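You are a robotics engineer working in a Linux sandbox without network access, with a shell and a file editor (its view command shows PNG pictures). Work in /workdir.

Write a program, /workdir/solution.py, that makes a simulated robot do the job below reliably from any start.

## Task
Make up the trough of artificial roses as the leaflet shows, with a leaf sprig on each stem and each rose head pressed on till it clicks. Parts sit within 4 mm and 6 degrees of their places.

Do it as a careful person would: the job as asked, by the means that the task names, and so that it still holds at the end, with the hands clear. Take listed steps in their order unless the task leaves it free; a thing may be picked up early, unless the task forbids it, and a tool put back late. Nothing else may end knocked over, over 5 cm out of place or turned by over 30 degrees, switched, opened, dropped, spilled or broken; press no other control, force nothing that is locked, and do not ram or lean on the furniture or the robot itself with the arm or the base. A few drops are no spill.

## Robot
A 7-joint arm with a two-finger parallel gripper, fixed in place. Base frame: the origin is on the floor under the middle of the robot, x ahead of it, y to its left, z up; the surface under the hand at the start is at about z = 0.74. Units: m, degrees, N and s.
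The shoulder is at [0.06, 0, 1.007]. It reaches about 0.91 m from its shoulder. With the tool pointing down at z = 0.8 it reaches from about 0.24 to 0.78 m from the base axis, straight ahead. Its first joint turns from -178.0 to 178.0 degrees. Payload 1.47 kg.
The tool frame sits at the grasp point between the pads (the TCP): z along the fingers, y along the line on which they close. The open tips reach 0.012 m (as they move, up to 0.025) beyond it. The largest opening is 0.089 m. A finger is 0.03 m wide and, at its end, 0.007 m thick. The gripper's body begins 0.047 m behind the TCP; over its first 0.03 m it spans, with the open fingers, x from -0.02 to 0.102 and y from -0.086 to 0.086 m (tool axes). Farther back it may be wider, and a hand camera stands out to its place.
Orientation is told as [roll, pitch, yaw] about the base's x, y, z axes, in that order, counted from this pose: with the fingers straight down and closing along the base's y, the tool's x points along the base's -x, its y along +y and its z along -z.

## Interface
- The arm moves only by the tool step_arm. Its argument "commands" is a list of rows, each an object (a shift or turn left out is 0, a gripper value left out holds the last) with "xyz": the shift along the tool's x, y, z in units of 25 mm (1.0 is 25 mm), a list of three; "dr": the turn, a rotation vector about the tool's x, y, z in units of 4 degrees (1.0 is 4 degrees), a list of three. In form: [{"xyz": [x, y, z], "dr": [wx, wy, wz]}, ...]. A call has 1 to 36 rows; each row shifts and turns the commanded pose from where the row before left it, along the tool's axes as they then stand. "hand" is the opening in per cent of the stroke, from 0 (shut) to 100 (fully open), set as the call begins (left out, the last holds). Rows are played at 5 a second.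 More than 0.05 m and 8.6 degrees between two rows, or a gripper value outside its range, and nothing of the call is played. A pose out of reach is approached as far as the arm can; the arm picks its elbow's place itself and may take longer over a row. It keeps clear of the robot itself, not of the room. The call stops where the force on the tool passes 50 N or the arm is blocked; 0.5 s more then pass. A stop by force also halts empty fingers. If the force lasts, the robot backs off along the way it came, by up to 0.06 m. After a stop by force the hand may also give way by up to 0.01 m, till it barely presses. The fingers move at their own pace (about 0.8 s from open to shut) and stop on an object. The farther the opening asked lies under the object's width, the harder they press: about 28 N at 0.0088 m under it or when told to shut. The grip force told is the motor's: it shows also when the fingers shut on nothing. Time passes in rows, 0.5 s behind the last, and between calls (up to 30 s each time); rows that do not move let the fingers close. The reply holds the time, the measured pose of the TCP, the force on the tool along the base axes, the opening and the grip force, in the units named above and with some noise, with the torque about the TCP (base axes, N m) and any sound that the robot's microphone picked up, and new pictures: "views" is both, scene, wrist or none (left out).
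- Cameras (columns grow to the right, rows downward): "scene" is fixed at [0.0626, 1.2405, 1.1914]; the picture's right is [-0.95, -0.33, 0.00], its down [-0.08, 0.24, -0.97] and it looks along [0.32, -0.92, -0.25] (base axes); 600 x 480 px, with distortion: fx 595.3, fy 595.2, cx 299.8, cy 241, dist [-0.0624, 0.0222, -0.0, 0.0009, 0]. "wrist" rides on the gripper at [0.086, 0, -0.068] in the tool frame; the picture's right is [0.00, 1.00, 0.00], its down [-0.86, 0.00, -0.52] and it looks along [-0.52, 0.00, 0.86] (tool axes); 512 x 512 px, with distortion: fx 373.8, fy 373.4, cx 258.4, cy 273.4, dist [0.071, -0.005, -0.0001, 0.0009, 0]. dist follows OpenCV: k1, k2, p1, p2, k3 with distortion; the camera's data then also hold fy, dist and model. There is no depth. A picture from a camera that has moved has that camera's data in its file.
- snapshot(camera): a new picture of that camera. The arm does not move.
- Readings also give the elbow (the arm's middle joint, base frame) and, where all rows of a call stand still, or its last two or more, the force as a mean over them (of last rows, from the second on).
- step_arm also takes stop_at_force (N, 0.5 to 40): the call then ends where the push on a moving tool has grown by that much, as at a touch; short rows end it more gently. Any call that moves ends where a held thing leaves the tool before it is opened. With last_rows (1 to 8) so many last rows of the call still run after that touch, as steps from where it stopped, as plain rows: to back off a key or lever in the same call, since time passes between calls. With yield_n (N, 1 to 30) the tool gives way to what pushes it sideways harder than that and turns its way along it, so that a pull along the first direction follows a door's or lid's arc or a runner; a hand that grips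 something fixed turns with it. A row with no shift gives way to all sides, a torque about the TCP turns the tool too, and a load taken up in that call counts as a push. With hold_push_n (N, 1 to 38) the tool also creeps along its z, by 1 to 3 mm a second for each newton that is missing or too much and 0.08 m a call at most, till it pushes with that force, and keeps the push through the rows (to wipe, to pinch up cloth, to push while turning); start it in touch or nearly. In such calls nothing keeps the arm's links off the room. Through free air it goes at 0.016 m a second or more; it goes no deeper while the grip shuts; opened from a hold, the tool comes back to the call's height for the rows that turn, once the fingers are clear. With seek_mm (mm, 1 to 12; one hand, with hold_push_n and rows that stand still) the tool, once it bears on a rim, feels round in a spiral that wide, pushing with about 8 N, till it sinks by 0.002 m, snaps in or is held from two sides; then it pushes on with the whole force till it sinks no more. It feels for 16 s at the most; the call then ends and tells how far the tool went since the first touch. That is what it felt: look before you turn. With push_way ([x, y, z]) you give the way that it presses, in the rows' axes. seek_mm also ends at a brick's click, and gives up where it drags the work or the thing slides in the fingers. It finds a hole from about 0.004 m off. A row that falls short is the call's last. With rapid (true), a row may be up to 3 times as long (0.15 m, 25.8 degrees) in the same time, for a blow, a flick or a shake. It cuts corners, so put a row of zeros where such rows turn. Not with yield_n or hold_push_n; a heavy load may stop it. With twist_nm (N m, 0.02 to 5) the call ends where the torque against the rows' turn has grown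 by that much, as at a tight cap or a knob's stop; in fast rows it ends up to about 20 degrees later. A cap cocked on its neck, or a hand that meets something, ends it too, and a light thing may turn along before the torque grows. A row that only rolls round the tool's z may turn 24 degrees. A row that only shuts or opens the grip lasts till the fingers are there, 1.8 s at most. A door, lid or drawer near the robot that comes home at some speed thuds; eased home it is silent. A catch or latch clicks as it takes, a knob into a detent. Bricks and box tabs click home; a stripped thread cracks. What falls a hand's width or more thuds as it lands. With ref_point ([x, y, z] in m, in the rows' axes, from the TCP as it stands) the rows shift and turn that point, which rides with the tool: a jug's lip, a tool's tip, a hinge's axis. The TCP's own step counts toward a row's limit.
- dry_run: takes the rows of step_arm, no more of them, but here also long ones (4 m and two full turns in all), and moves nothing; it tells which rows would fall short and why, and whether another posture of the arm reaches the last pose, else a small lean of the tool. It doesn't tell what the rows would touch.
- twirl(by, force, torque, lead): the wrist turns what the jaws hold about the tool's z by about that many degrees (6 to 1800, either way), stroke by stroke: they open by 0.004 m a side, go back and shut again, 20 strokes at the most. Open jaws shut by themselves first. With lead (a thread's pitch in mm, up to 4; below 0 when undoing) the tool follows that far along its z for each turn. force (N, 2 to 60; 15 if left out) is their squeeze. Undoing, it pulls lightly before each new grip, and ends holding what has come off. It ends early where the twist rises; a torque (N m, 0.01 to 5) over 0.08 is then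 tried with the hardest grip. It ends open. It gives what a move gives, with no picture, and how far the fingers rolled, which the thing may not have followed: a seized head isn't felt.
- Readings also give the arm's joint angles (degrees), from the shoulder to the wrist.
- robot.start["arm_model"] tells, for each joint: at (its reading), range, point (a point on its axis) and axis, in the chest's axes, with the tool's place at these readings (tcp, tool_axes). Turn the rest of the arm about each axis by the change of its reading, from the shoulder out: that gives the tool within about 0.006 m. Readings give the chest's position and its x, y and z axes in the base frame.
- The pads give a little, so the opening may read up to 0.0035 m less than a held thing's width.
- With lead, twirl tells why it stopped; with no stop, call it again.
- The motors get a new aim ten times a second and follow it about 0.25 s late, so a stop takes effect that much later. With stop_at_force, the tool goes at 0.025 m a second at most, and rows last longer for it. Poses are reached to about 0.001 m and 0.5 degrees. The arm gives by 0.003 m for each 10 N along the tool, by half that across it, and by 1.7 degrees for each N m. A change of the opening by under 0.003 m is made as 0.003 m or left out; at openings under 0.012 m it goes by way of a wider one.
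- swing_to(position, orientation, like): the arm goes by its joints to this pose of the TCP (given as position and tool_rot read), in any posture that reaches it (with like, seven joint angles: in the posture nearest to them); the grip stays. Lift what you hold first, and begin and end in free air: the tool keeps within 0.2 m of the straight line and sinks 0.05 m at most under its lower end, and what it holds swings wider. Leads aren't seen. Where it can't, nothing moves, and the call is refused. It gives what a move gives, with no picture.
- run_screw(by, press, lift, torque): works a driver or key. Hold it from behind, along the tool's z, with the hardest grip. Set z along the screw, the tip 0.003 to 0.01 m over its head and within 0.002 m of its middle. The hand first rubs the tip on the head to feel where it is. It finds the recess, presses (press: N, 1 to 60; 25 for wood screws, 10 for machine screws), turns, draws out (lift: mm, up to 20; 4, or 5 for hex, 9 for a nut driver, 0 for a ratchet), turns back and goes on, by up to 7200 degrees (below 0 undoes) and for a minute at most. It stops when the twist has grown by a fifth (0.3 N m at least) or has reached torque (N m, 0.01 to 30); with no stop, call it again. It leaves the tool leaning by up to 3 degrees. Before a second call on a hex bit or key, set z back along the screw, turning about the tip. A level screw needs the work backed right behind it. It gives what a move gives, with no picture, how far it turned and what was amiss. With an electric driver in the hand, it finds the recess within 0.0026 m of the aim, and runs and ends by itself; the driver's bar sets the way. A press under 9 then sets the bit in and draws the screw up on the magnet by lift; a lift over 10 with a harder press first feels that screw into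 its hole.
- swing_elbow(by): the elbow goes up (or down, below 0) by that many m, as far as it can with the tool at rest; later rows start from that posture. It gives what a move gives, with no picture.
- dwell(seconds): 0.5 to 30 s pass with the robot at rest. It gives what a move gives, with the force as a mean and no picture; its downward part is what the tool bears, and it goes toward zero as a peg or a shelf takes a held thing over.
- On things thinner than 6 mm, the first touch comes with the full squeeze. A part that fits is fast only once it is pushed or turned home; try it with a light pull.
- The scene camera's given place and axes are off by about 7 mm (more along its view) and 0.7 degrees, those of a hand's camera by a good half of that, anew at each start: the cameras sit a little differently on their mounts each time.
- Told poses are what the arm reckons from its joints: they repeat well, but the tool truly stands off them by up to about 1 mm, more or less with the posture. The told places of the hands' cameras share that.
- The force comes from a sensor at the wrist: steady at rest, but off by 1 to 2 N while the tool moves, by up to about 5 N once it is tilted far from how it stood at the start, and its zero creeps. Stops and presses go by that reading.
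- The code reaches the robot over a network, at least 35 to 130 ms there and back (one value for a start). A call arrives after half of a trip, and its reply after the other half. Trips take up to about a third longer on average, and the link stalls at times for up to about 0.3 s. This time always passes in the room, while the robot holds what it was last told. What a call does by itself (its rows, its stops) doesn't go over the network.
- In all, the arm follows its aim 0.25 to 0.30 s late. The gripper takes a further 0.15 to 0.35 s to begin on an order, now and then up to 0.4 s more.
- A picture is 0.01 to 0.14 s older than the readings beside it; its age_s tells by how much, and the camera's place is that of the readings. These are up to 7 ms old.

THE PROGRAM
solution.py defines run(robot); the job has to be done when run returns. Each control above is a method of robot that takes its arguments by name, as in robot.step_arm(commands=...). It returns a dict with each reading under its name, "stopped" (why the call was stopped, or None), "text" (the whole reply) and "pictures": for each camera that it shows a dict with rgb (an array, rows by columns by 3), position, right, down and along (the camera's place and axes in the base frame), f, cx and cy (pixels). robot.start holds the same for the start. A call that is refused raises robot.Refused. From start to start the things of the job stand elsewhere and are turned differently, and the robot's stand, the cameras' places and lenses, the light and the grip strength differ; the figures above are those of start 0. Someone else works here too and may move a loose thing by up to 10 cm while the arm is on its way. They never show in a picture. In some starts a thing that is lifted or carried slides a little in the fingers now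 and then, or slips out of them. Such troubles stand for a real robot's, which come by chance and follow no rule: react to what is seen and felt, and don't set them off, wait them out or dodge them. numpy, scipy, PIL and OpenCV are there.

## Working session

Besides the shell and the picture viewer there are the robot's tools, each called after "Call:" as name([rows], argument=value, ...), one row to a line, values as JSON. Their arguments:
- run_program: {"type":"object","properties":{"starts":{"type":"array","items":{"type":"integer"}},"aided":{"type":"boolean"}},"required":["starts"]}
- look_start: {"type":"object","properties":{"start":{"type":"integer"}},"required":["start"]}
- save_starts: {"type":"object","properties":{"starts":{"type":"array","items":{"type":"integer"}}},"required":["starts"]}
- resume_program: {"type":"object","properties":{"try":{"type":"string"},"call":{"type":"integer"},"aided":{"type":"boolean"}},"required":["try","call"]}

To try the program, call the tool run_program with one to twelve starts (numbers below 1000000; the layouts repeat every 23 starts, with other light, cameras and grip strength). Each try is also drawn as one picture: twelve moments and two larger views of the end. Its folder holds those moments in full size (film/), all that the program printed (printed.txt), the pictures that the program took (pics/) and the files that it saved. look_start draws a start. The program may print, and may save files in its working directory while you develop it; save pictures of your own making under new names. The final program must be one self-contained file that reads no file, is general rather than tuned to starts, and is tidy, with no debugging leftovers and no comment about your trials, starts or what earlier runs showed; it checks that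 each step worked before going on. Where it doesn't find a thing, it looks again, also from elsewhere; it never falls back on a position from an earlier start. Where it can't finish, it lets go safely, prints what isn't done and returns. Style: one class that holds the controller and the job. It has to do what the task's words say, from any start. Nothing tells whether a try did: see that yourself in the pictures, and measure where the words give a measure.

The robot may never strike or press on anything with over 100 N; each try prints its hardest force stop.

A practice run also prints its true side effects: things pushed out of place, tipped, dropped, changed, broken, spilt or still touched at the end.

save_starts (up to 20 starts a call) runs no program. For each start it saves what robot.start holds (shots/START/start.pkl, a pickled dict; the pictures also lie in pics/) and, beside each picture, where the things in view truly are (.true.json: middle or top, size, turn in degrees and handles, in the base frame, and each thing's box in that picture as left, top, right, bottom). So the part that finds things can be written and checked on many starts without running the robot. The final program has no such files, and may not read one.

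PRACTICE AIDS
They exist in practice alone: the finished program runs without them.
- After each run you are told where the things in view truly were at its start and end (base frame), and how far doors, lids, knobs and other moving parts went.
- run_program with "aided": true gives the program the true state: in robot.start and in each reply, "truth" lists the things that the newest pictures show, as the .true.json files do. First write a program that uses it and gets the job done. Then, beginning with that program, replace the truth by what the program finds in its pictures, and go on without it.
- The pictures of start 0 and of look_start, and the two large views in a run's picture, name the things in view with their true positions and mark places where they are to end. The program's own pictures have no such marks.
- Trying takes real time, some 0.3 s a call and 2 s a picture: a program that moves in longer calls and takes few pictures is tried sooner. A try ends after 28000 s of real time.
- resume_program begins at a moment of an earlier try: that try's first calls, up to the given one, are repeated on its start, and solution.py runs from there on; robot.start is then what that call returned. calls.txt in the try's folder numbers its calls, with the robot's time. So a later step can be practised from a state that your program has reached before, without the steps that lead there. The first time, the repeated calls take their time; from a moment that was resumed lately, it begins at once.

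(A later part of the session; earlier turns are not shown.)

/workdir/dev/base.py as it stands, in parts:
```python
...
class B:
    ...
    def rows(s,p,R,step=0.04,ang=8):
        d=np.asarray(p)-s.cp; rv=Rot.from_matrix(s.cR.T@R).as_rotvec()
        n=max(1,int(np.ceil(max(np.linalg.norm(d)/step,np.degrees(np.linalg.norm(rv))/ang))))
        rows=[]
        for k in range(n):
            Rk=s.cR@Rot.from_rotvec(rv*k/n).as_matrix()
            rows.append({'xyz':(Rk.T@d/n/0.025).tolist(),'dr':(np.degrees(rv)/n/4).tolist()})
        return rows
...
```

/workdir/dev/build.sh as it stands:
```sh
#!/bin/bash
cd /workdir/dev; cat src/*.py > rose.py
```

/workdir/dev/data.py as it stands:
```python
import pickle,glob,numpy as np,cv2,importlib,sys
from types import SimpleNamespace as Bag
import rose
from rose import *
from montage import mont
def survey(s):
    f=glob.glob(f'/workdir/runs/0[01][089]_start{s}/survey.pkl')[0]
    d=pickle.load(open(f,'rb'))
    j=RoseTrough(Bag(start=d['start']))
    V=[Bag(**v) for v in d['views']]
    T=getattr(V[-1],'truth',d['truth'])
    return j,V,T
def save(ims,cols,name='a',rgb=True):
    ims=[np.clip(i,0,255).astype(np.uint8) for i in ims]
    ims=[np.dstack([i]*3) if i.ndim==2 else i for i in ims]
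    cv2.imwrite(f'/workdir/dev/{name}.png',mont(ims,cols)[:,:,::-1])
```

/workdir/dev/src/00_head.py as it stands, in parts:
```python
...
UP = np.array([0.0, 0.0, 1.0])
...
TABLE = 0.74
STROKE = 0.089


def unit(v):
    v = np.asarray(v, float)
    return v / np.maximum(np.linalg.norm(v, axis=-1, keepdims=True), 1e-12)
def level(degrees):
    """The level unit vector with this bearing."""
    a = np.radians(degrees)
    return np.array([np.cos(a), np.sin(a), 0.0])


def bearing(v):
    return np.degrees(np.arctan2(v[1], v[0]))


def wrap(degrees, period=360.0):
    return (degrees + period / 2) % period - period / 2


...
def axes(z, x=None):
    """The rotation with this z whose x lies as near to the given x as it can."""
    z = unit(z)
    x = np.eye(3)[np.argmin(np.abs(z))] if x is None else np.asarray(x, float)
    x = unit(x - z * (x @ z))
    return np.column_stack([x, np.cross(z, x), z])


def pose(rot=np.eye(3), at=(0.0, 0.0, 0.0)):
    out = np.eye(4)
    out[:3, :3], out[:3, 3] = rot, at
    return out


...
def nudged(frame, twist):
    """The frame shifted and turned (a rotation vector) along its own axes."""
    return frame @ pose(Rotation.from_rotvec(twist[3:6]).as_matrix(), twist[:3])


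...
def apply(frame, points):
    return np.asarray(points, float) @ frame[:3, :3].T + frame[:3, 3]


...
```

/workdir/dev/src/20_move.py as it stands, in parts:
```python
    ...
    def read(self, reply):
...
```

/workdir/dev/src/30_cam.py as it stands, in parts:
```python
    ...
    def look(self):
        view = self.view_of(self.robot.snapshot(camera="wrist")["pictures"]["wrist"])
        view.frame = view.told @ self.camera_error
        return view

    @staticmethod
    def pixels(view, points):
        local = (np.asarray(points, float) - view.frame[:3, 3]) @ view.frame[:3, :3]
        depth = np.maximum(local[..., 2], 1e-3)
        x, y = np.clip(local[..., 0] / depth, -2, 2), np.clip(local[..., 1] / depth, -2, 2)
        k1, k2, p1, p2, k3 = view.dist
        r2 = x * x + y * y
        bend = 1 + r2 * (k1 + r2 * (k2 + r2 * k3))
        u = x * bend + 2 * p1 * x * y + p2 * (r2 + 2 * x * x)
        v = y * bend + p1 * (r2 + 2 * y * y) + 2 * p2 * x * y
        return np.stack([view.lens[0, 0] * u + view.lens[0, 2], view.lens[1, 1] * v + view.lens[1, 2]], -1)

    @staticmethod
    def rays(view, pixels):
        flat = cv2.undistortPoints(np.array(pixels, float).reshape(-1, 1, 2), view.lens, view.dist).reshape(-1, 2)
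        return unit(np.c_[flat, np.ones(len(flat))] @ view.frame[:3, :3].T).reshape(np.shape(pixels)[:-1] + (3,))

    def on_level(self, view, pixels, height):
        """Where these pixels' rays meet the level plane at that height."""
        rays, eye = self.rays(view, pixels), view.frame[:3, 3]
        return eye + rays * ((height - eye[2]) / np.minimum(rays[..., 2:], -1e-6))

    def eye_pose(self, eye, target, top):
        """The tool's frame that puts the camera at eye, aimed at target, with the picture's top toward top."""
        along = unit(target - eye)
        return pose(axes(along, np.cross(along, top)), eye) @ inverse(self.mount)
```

View /workdir/dev/a.png

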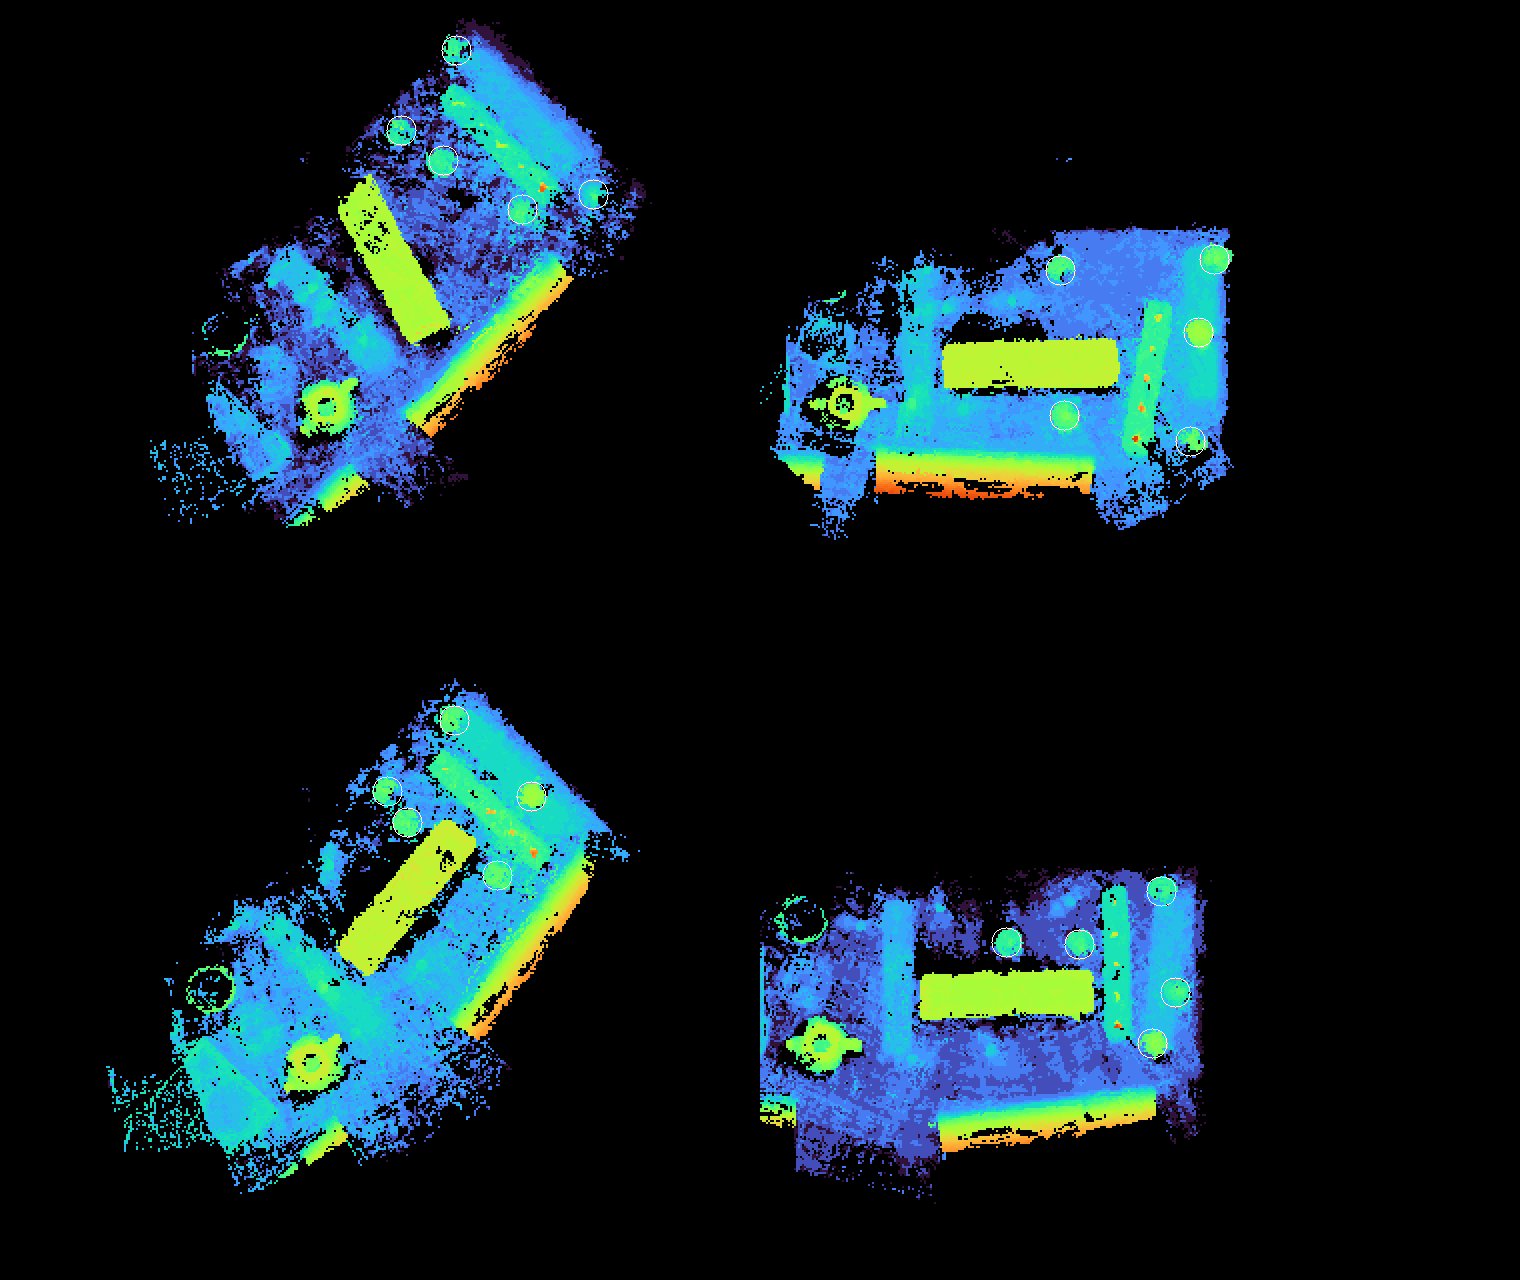

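```bash
cd /workdir/dev
cat > src/40_trough.py <<'E'

    # ---------------------------------------------------------------- the trough and the camera's mounting

    def sample(self, view, image, points):
        """The image's values where these points show, and whether the hand and the picture's edge leave them in sight."""
        uv = self.pixels(view, points).astype(np.float32)
        flat = uv.reshape(-1, uv.shape[-2], 2)
        values = cv2.remap(image, flat, None, cv2.INTER_LINEAR, borderMode=cv2.BORDER_REPLICATE)
        seen = cv2.remap(view.free, flat, None, cv2.INTER_NEAREST) > 0
        return values.reshape(uv.shape[:-1] + image.shape[2:]), seen.reshape(uv.shape[:-1])

    @staticmethod
    def grid(centre, half, cell):
        """A level square of points about centre; rows run along y and columns along x."""
        steps = np.arange(-round(half / cell), round(half / cell) + 1) * cell
        return centre + np.stack(np.broadcast_arrays(steps[None], steps[:, None], 0.0), -1)

    def rings_in(self, view):
        """The pale rings that show in the foam's plane."""
        cell = 0.001
        centre = self.on_level(view, [256, 230], FOAM)
        points = self.grid(centre, 0.32, cell)
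        light, seen = self.sample(view, view.light, points)
        foam, _ = self.sample(view, view.olive, points)
        r = np.hypot(*np.mgrid[-14:15, -14:15]) * cell
        band = lambda image, low, high: cv2.filter2D(image, -1, ((r >= low) & (r < high)) / np.sum((r >= low) & (r < high)))
        ring = band(light, 0.005, 0.0075)
        score = np.minimum(ring - band(light, 0.01, 0.014), 2 * (ring - band(light, 0, 0.003)))
        score *= (band(foam, 0.01, 0.014) > 0.6) & seen
        peaks = (score > 0.18) & (score == ndimage.maximum_filter(score, 21))
        return points[peaks]

    @staticmethod
    def sockets_of(trough):
        return apply(trough, [[PITCH * k, 0, 0] for k in range(-2, 3)])

    def find_trough(self, views):
        """The frame of the row of five sockets, or None."""
        rings = np.vstack([self.rings_in(view) for view in views])
        best, found = 0, None
        for a in rings:
            for b in rings[np.abs(np.linalg.norm(rings - a, axis=1) - 4 * PITCH) < 0.012]:
                frame = pose(axes(UP, b - a), (a + b) / 2)
                hits = (spatial.distance.cdist(self.sockets_of(frame), rings) < 0.008).sum(1)
                if np.count_nonzero(hits) >= 4 and hits.sum() > best:
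                    best, found = hits.sum(), frame
        return found

    def ring_centre(self, view, guess):
        """The pixel of the socket's middle, from its ring's outer edge, or None."""
        spokes = np.array([level(a) for a in range(0, 360, 10)])
        centre = np.array(guess, float)
        for reach in (0.0045, 0.003, 0.0015):
            radii = RING + np.arange(-reach, reach, 0.00025)
            points = centre + spokes[:, None] * radii[:, None]
            inner, seen = self.sample(view, view.grey, points - 0.0008 * spokes[:, None])
            outer, also = self.sample(view, view.grey, points + 0.0008 * spokes[:, None])
            plant, _ = self.sample(view, view.plant, points)
            drop = (inner - outer) / (inner + outer + 8)
            good = seen.all(1) & also.all(1) & (drop.max(1) > 0.08) & (plant.max(1) < 0.5)
            if good.sum() < 22:
                return None
            edge = radii[0] + 0.00025 * self.peak(inner - outer)
            terms = np.c_[spokes[:, :2], np.ones(36)][good]
            weight = np.ones(len(terms))
            for _ in range(6):
                fit = np.linalg.lstsq(terms * weight[:, None], edge[good] * weight, rcond=None)[0]
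                misfit = terms @ fit - edge[good]
                weight = 1 / np.sqrt(1 + (misfit / 0.0003) ** 2)
            centre[:2] += fit[:2]
        round_enough = np.sum(np.abs(misfit) < 0.0004) >= 20 and abs(fit[2] - RING) < 0.0008
        return self.pixels(view, centre) if round_enough else None

    @staticmethod
    def peak(rows):
        """Where each row has its top, between samples."""
        at = np.clip(rows.argmax(1), 1, rows.shape[1] - 2)
        before, top, after = (rows[np.arange(len(rows)), at + k] for k in (-1, 0, 1))
        return at + np.clip((after - before) / np.maximum(2 * (2 * top - before - after), 1e-9), -1, 1)

    def sightings(self, views, trough):
        found = [(view, k, self.ring_centre(view, socket))
                 for view in views for k, socket in enumerate(self.sockets_of(trough))]
        return [sighting for sighting in found if sighting[2] is not None]

    def calibrate(self, views):
        """Finds how the camera really sits on the hand from the sockets' places in all these views."""
        for _ in range(2):
            sightings = self.sightings(views, self.trough)

            def misfit(x):
                error, sockets = nudged(np.eye(4), x), self.sockets_of(nudged(self.trough, [*x[6:9], 0, 0, x[9]]))
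                for view in views:
                    view.frame = view.told @ error
                pixels = [self.pixels(view, sockets[k]) - pixel for view, k, pixel in sightings]
                return np.r_[np.ravel(pixels) / 0.4, x[:3] / 0.004, x[3:6] / 0.008, (sockets[2, 2] - FOAM) / 0.001]

            x = optimize.least_squares(misfit, np.zeros(10), loss="soft_l1", x_scale=0.001).x
            self.fit_report = misfit(x)[:-7] * 0.4
            self.camera_error, self.trough = nudged(np.eye(4), x), nudged(self.trough, [*x[6:9], 0, 0, x[9]])
E
python3 - <<'E'
s=open('src/00_head.py').read()
s=s.replace("STROKE = 0.089\n","STROKE = 0.089\nFOAM = 0.811\nPITCH = 0.07\nRING = 0.008\n")
s+="        self.balance = np.ones(3, np.float32)\n"
open('src/00_head.py','w').write(s)
s=open('src/30_cam.py').read()
s=s.replace("""        view.frame = view.told @ self.camera_error
        return view
""","""        view.frame = view.told @ self.camera_error
        return self.develop(view)

    def develop(self, view):
        \"\"\"Adds the maps of brightness, of the job's colours and of what the fingers leave free.\"\"\"
        view.colour = view.rgb.astype(np.float32) * self.balance
        view.grey = view.colour.mean(2)
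        view.light = np.log(view.grey + 6)
        red, green, blue = np.moveaxis(np.log(cv2.GaussianBlur(view.colour, (0, 0), 0.8) + 6), 2, 0)
        ramp = lambda x, low, high: np.clip((x - low) / (high - low), 0, 1)
        view.plant = ramp(green - red, 0.12, 0.3) * ramp(green - blue, 0.12, 0.28)
        view.olive = ramp(green - blue, 0.04, 0.14) * ramp(green - red, -0.1, -0.03)
        view.petal = ramp(red - green, 0.15, 0.4) * ramp(blue - green, 0.0, 0.12)
        view.free = np.zeros(view.grey.shape, np.uint8)
        view.free[4:-2, 2:-2] = 1
        for outline in self.finger_outlines(view.width):
            corners = self.pixels(view, apply(view.tool, outline))
            cv2.fillConvexPoly(view.free, cv2.convexHull(corners.astype(np.int32)), 0)
        return view

    @staticmethod
    def knuckle(width):
        \"\"\"The y and z of a finger's outer pivot.\"\"\"
        y = width / 2 + 0.026
        return y, np.sqrt(0.055 ** 2 - (y - 0.035) ** 2) - 0.0909

    def finger_outlines(self, width, slack=0.004):
        y, z = self.knuckle(width)
        profile = ((width / 2 - slack, z + 0.061 + slack), (width / 2 + 0.008 + slack, z + 0.061 + slack),
                   (width / 2 + 0.018 + slack, z + 0.035), (width / 2 - slack, z - 0.01), (y + 0.025, z - 0.01))
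        return [[(x, side * a, b) for x in (-0.016 - slack, 0.016 + slack) for a, b in profile] for side in (-1, 1)]

    def set_balance(self, views):
        \"\"\"Takes the colour cast out, so that the table is grey.\"\"\"
        pixels = np.vstack([view.rgb[40:330:6, ::6].reshape(-1, 3) for view in views]).astype(np.float32) + 1
        tints = np.log(pixels / pixels[:, 1:2])
        tint = np.median(tints, 0)
        for width in (0.1, 0.05, 0.03):
            tint = tints[np.abs(tints - tint).max(1) < width].mean(0)
        self.balance = np.exp(tint.mean() - tint).astype(np.float32)
""")
open('src/30_cam.py','w').write(s)
E
./build.sh; cat > t_cal.py <<'E'
from data import *
import time
for s in map(int,sys.argv[1:]):
    j,V,T=survey(s); t=time.time()
    j.set_balance(V)
    for v in V: j.develop(v)
    j.trough=j.find_trough(V); tr=[t for t in T if 'trough' in t['name']][0]
    if j.trough is None: print(s,'none'); continue
    j.calibrate(V)
    e=j.camera_error
    print(s,np.round(j.balance,2),len(j.fit_report)//2,'rms %.2f'%j.fit_report.std(),np.round((j.trough[:3,3]-tr['centre'])*1000,1),round(wrap(bearing(j.trough[:3,0])-tr['yaw'],180),1),np.round(e[:3,3]*1000,1),np.round(Rotation.from_matrix(e[:3,:3]).as_rotvec(degrees=True),2),round(time.time()-t,1))
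E
python3 t_cal.py $(seq 0 22)
```

```text
0 [0.98 0.98 1.04] 40 rms 0.22 [ 1.1  0.4 33.9] -0.3 [-1.6  1.5 -1.6] [0.18 0.2  0.12] 2.9
1 [1.   0.97 1.04] 32 rms 0.17 [-1.4  0.  33.9] 0.1 [-4.  -0.6 -2.7] [-0.04 -0.22  0.21] 2.9
2 [0.89 0.97 1.15] 41 rms 0.15 [ 0.3  0.4 33.9] -0.3 [ 2.2  3.4 -2.2] [-0.15  0.08 -0.08] 2.7
3 [0.89 0.95 1.19] 32 rms 0.12 [-1.  -0.7 34.1] -0.4 [-0.5  0.6  1.1] [ 0.05  0.01 -0.39] 2.4
4 [0.93 0.99 1.1 ] 40 rms 0.14 [ 0.1 -0.9 34.2] -0.1 [1.8 1.8 5.8] [-0.25  0.15  0.07] 2.4
5 [0.9  0.97 1.15] 40 rms 0.14 [ 1.8 -0.  33.9] -0.1 [-1.7 -1.  -3.8] [0.13 0.53 0.15] 2.4
6 [0.92 0.99 1.1 ] 28 rms 0.13 [ 0.4 -0.7 33.8] -0.0 [ 0.1 -0.7 -3.1] [-0.29  0.2  -0.04] 2.8
7 [0.92 0.96 1.13] 40 rms 0.14 [-1.1  1.  34.1] -0.0 [-2.7  3.5  1.8] [-0.01  0.16 -0.13] 2.8
8 [0.97 0.99 1.05] 23 rms 0.15 [-1.9  0.3 34. ] 0.6 [-3.6  0.6  0.6] [-0.03  0.2   0.02] 2.7
9 [0.97 0.96 1.07] 42 rms 0.17 [-0.3  0.4 34. ] 0.2 [ 4.8 -1.3  0.2] [ 0.01 -0.03  0.08] 2.9
10 [0.93 0.96 1.12] 39 rms 0.21 [-1.5 -0.5 34.1] 0.1 [-0.7  0.3  1.7] [-0.59  0.19  0.27] 2.8
11 [0.92 0.96 1.13] 35 rms 0.12 [-0.4  0.8 33.8] -0.1 [-1.5  3.5 -3.8] [ 0.11 -0.08 -0.12] 2.9
12 [0.93 0.98 1.09] 38 rms 0.28 [-1.4  0.4 34.2] 0.1 [-1.7 -0.1 10.5] [-0.33 -0.31  0.05] 2.9
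13 [0.94 0.98 1.09] 41 rms 0.21 [-0.3  0.5 34. ] -0.0 [ 4.8  0.1 -0.2] [-0.08  0.28  0.26] 2.7
14 [0.94 0.99 1.07] 37 rms 0.39 [-1.9 -0.  34.2] 0.5 [0.6 4.5 5.1] [-0.03  0.09  0.27] 2.8
15 [0.89 0.96 1.16] 34 rms 0.19 [ 0.2  1.1 34.2] 0.4 [ 0.3 -0.5  6.5] [ 0.   -0.    0.37] 2.9
16 [0.95 0.98 1.06] 41 rms 0.27 [ 0.3  1.6 33.8] -0.4 [ 3.   0.2 -3.5] [ 0.45  0.23 -0.01] 2.7
17 [0.96 0.97 1.07] 39 rms 0.17 [-0.6  1.3 33.9] -0.3 [ 0.5  3.  -1.4] [ 0.02  0.36 -0.16] 2.6
18 [0.96 0.96 1.09] 37 rms 0.11 [-0.3  0.3 34. ] 0.3 [-0.   2.6 -1.1] [0.14 0.23 0.56] 2.7
19 [0.92 0.99 1.1 ] 38 rms 0.13 [ 0.2 -1.4 34.1] 0.3 [4.4 3.9 1.3] [-0.1   0.1   0.41] 2.8
20 [0.9  0.98 1.12] 41 rms 0.08 [ 0.3  0.6 33.9] 0.3 [ 3.7  0.  -3. ] [ 0.1  -0.02  0.03] 2.8
21 [0.9  0.98 1.12] 40 rms 0.13 [ 0.2 -0.8 33.8] -0.1 [ 0.3 -0.8 -8. ] [-0.21 -0.19  0.06] 2.9
22 [0.93 0.99 1.09] 40 rms 0.19 [-0.6  0.5 33.8] 0.1 [ 0.1 -0.3 -8.3] [ 0.19  0.37 -0.23] 2.9
```

```bash
cd /workdir; ls dev dev/src; cat dev/build.sh; cat dev/src/00_head.py dev/src/10_arm.py dev/src/20_move.py
```

```text
dev:
__pycache__
a.png
b.png
base.py
build.sh
cam.py
data.py
m_scene_0.png
m_scene_6.png
m_wrist_0.png
m_wrist_6.png
mm.py
montage.py
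rose.py
src
t_cal.py
t_stereo.py
tab.py
tab2.py

dev/src:
00_head.py
10_arm.py
20_move.py
30_cam.py
40_trough.py
#!/bin/bash
cd /workdir/dev; cat src/*.py > rose.py
"""Makes up the trough of artificial roses: stems, then leaf sprigs, then rose heads."""
from types import SimpleNamespace as Bag

import cv2
import numpy as np
from scipy import ndimage, optimize, spatial
from scipy.spatial.transform import Rotation

UP = np.array([0.0, 0.0, 1.0])
TOOL_DOWN = np.diag([-1.0, 1.0, -1.0])
TABLE = 0.74
STROKE = 0.089
FOAM = 0.811
PITCH = 0.07
RING = 0.008


def unit(v):
    v = np.asarray(v, float)
    return v / np.maximum(np.linalg.norm(v, axis=-1, keepdims=True), 1e-12)


def level(degrees):
    """The level unit vector with this bearing."""
    a = np.radians(degrees)
    return np.array([np.cos(a), np.sin(a), 0.0])


def bearing(v):
    return np.degrees(np.arctan2(v[1], v[0]))


def wrap(degrees, period=360.0):
    return (degrees + period / 2) % period - period / 2


def angle(a, b):
    return np.degrees(np.arccos(np.clip(unit(a) @ unit(b), -1, 1)))


def turn(axis, degrees):
    return Rotation.from_rotvec(unit(axis) * np.radians(degrees)).as_matrix()


def axes(z, x=None):
    """The rotation with this z whose x lies as near to the given x as it can."""
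    z = unit(z)
    x = np.eye(3)[np.argmin(np.abs(z))] if x is None else np.asarray(x, float)
    x = unit(x - z * (x @ z))
    return np.column_stack([x, np.cross(z, x), z])


def pose(rot=np.eye(3), at=(0.0, 0.0, 0.0)):
    out = np.eye(4)
    out[:3, :3], out[:3, 3] = rot, at
    return out


def shifted(frame, by):
    return pose(frame[:3, :3], frame[:3, 3] + by)


def nudged(frame, twist):
    """The frame shifted and turned (a rotation vector) along its own axes."""
    return frame @ pose(Rotation.from_rotvec(twist[3:6]).as_matrix(), twist[:3])


def inverse(frame):
    return pose(frame[:3, :3].T, -frame[:3, :3].T @ frame[:3, 3])


def apply(frame, points):
    return np.asarray(points, float) @ frame[:3, :3].T + frame[:3, 3]


def gap(a, b):
    """The distance (m) and the angle (degrees) between two frames."""
    cosine = (np.trace(a[:3, :3].T @ b[:3, :3]) - 1) / 2
    return np.linalg.norm(a[:3, 3] - b[:3, 3]), np.degrees(np.arccos(np.clip(cosine, -1, 1)))


def between(a, b, count):
    """Frames along the straight way from a to b, without a."""
    vector = Rotation.from_matrix(a[:3, :3].T @ b[:3, :3]).as_rotvec()
    return [pose(a[:3, :3] @ Rotation.from_rotvec(vector * t).as_matrix(), a[:3, 3] + t * (b[:3, 3] - a[:3, 3]))
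            for t in np.arange(1, count + 1) / count]


class RoseTrough:
    """The robot's controller, its eyes and the job."""

    def __init__(self, robot):
        self.robot = robot
        model, chest = robot.start["arm_model"], np.array(robot.start["chest position"])
        self.model_angles = np.array(model["at"])
        self.model_points = np.array(model["point"]) + chest
        self.model_axes = unit(model["axis"])
        tool_axes = Rotation.from_matrix(np.array(model["tool_axes"]).T).as_matrix()
        self.model_tool = pose(tool_axes, np.array(model["tcp"]) + chest)
        self.limits = np.array(model["range"])
        self.shoulder = self.model_points[0]
        self.read(robot.start)
        self.aim = self.tool
        self.mount = inverse(self.tool) @ self.told_camera(robot.start["pictures"]["wrist"])
        self.camera_error = np.eye(4)
        self.balance = np.ones(3, np.float32)

    # ---------------------------------------------------------------- the arm's model

    def chain(self, q):
        """The joints' points and axes and the tool's frame for each row of joint angles."""
        delta = np.radians(np.atleast_2d(q) - self.model_angles)
        count = len(delta)
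        rot, at = np.tile(np.eye(3), (count, 1, 1)), np.zeros((count, 3))
        points, directions = np.empty((count, 7, 3)), np.empty((count, 7, 3))
        for j, (axis, point) in enumerate(zip(self.model_axes, self.model_points)):
            points[:, j], directions[:, j] = rot @ point + at, rot @ axis
            skew = np.cross(np.eye(3), axis)
            step = (np.eye(3) + np.sin(delta[:, j])[:, None, None] * skew
                    + (1 - np.cos(delta[:, j]))[:, None, None] * (skew @ skew))
            rot = rot @ step
            at = points[:, j] - rot @ point
        tools = np.tile(np.eye(4), (count, 1, 1))
        tools[:, :3, :3], tools[:, :3, 3] = rot @ self.model_tool[:3, :3], rot @ self.model_tool[:3, 3] + at
        return points, directions, tools

    def solve(self, targets, seed=None):
        """Joint angles, elbow up, for each target, and whether they reach it well within the joints' ranges."""
        targets = np.reshape(targets, (-1, 4, 4))
        if seed is None:
            wrist = targets[:, :3, 3] - 0.25 * targets[:, :3, 2] - self.shoulder
            q = np.tile([0.0, 10.0, 0.0, 100.0, 0.0, 60.0, 0.0], (len(targets), 1))
            q[:, 0] = np.degrees(np.arctan2(wrist[:, 1], wrist[:, 0]))
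            own = np.swapaxes(self.chain(q)[2][:, :3, :3], 1, 2) @ targets[:, :3, :3]
            q[:, 6] = np.degrees(np.arctan2(own[:, 1, 0] - own[:, 0, 1], own[:, 0, 0] + own[:, 1, 1]))
        else:
            q = np.array(np.broadcast_to(seed, (len(targets), 7)), float)
        free = [0, 1, 3, 4, 5, 6]
        busy, miss = np.arange(len(q)), np.ones(len(q))
        for _ in range(40):
            points, directions, tools = self.chain(q[busy])
            goal = targets[busy]
            spin = Rotation.from_matrix(goal[:, :3, :3] @ np.swapaxes(tools[:, :3, :3], 1, 2)).as_rotvec()
            error = np.hstack([goal[:, :3, 3] - tools[:, :3, 3], 0.3 * spin])
            miss[busy] = np.linalg.norm(error, axis=1)
            jacobian = np.concatenate([np.cross(directions, tools[:, None, :3, 3] - points), 0.3 * directions], 2)[:, free]
            normal = jacobian @ np.swapaxes(jacobian, 1, 2) + (1e-5 + 0.02 * miss[busy])[:, None, None] * np.eye(6)
            step = np.degrees(np.linalg.solve(normal, jacobian @ error[..., None])[..., 0])
            q[busy[:, None], free] += step / np.maximum(1, np.abs(step).max(1, keepdims=True) / 25)
            q[:, 3] = np.maximum(q[:, 3], 20.0)
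            busy = busy[miss[busy] > 1e-4]
            if not len(busy):
                break
        if seed is None:
            q[:, 6] = wrap(q[:, 6])
        inside = np.all((q > self.limits[:, 0] + 5) & (q < self.limits[:, 1] - 5), axis=1)
        return q, (miss < 3e-4) & inside & (q[:, 3] > 26)

    # ---------------------------------------------------------------- moving

    def read(self, reply):
        self.reply = reply
        rot = Rotation.from_euler("xyz", reply["tool_rot"], degrees=True).as_matrix() @ TOOL_DOWN
        self.tool = pose(rot, reply["position"])
        self.q = np.array(reply["joint angles"], float)
        self.width = reply["grip_width"]
        self.force = np.array(reply["wrist_force"])
        return reply

    def play(self, frames, **options):
        """Sends the tool through these frames, one row each. Returns why it stopped, or None."""
        for first in range(0, len(frames), 36):
            rows = []
            for frame in frames[first:first + 36]:
                step = inverse(self.aim) @ frame
                spin = np.degrees(Rotation.from_matrix(step[:3, :3]).as_rotvec())
                rows.append({"xyz": (step[:3, 3] / 0.025).tolist(), "dr": (spin / 4).tolist()})
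                self.aim = frame
            stopped = self.read(self.robot.step_arm(commands=rows, **options))["stopped"]
            if stopped:
                self.aim = self.tool
                return stopped
        return None

    def line(self, target, pace=0.04, **options):
        distance, degrees = gap(self.aim, target)
        return self.play(between(self.aim, target, int(max(distance / pace, degrees / 8)) + 1), **options)

    def swing(self, target, like):
        rpy = Rotation.from_matrix(target[:3, :3] @ TOOL_DOWN).as_euler("xyz", degrees=True)
        self.read(self.robot.swing_to(position=target[:3, 3].tolist(), orientation=rpy.tolist(), like=list(map(float, like))))
        self.aim = self.tool if self.reply["stopped"] else target

    def grip(self, width):
        self.play([self.aim], hand=float(np.clip(100 * width / STROKE, 0, 100)))
```

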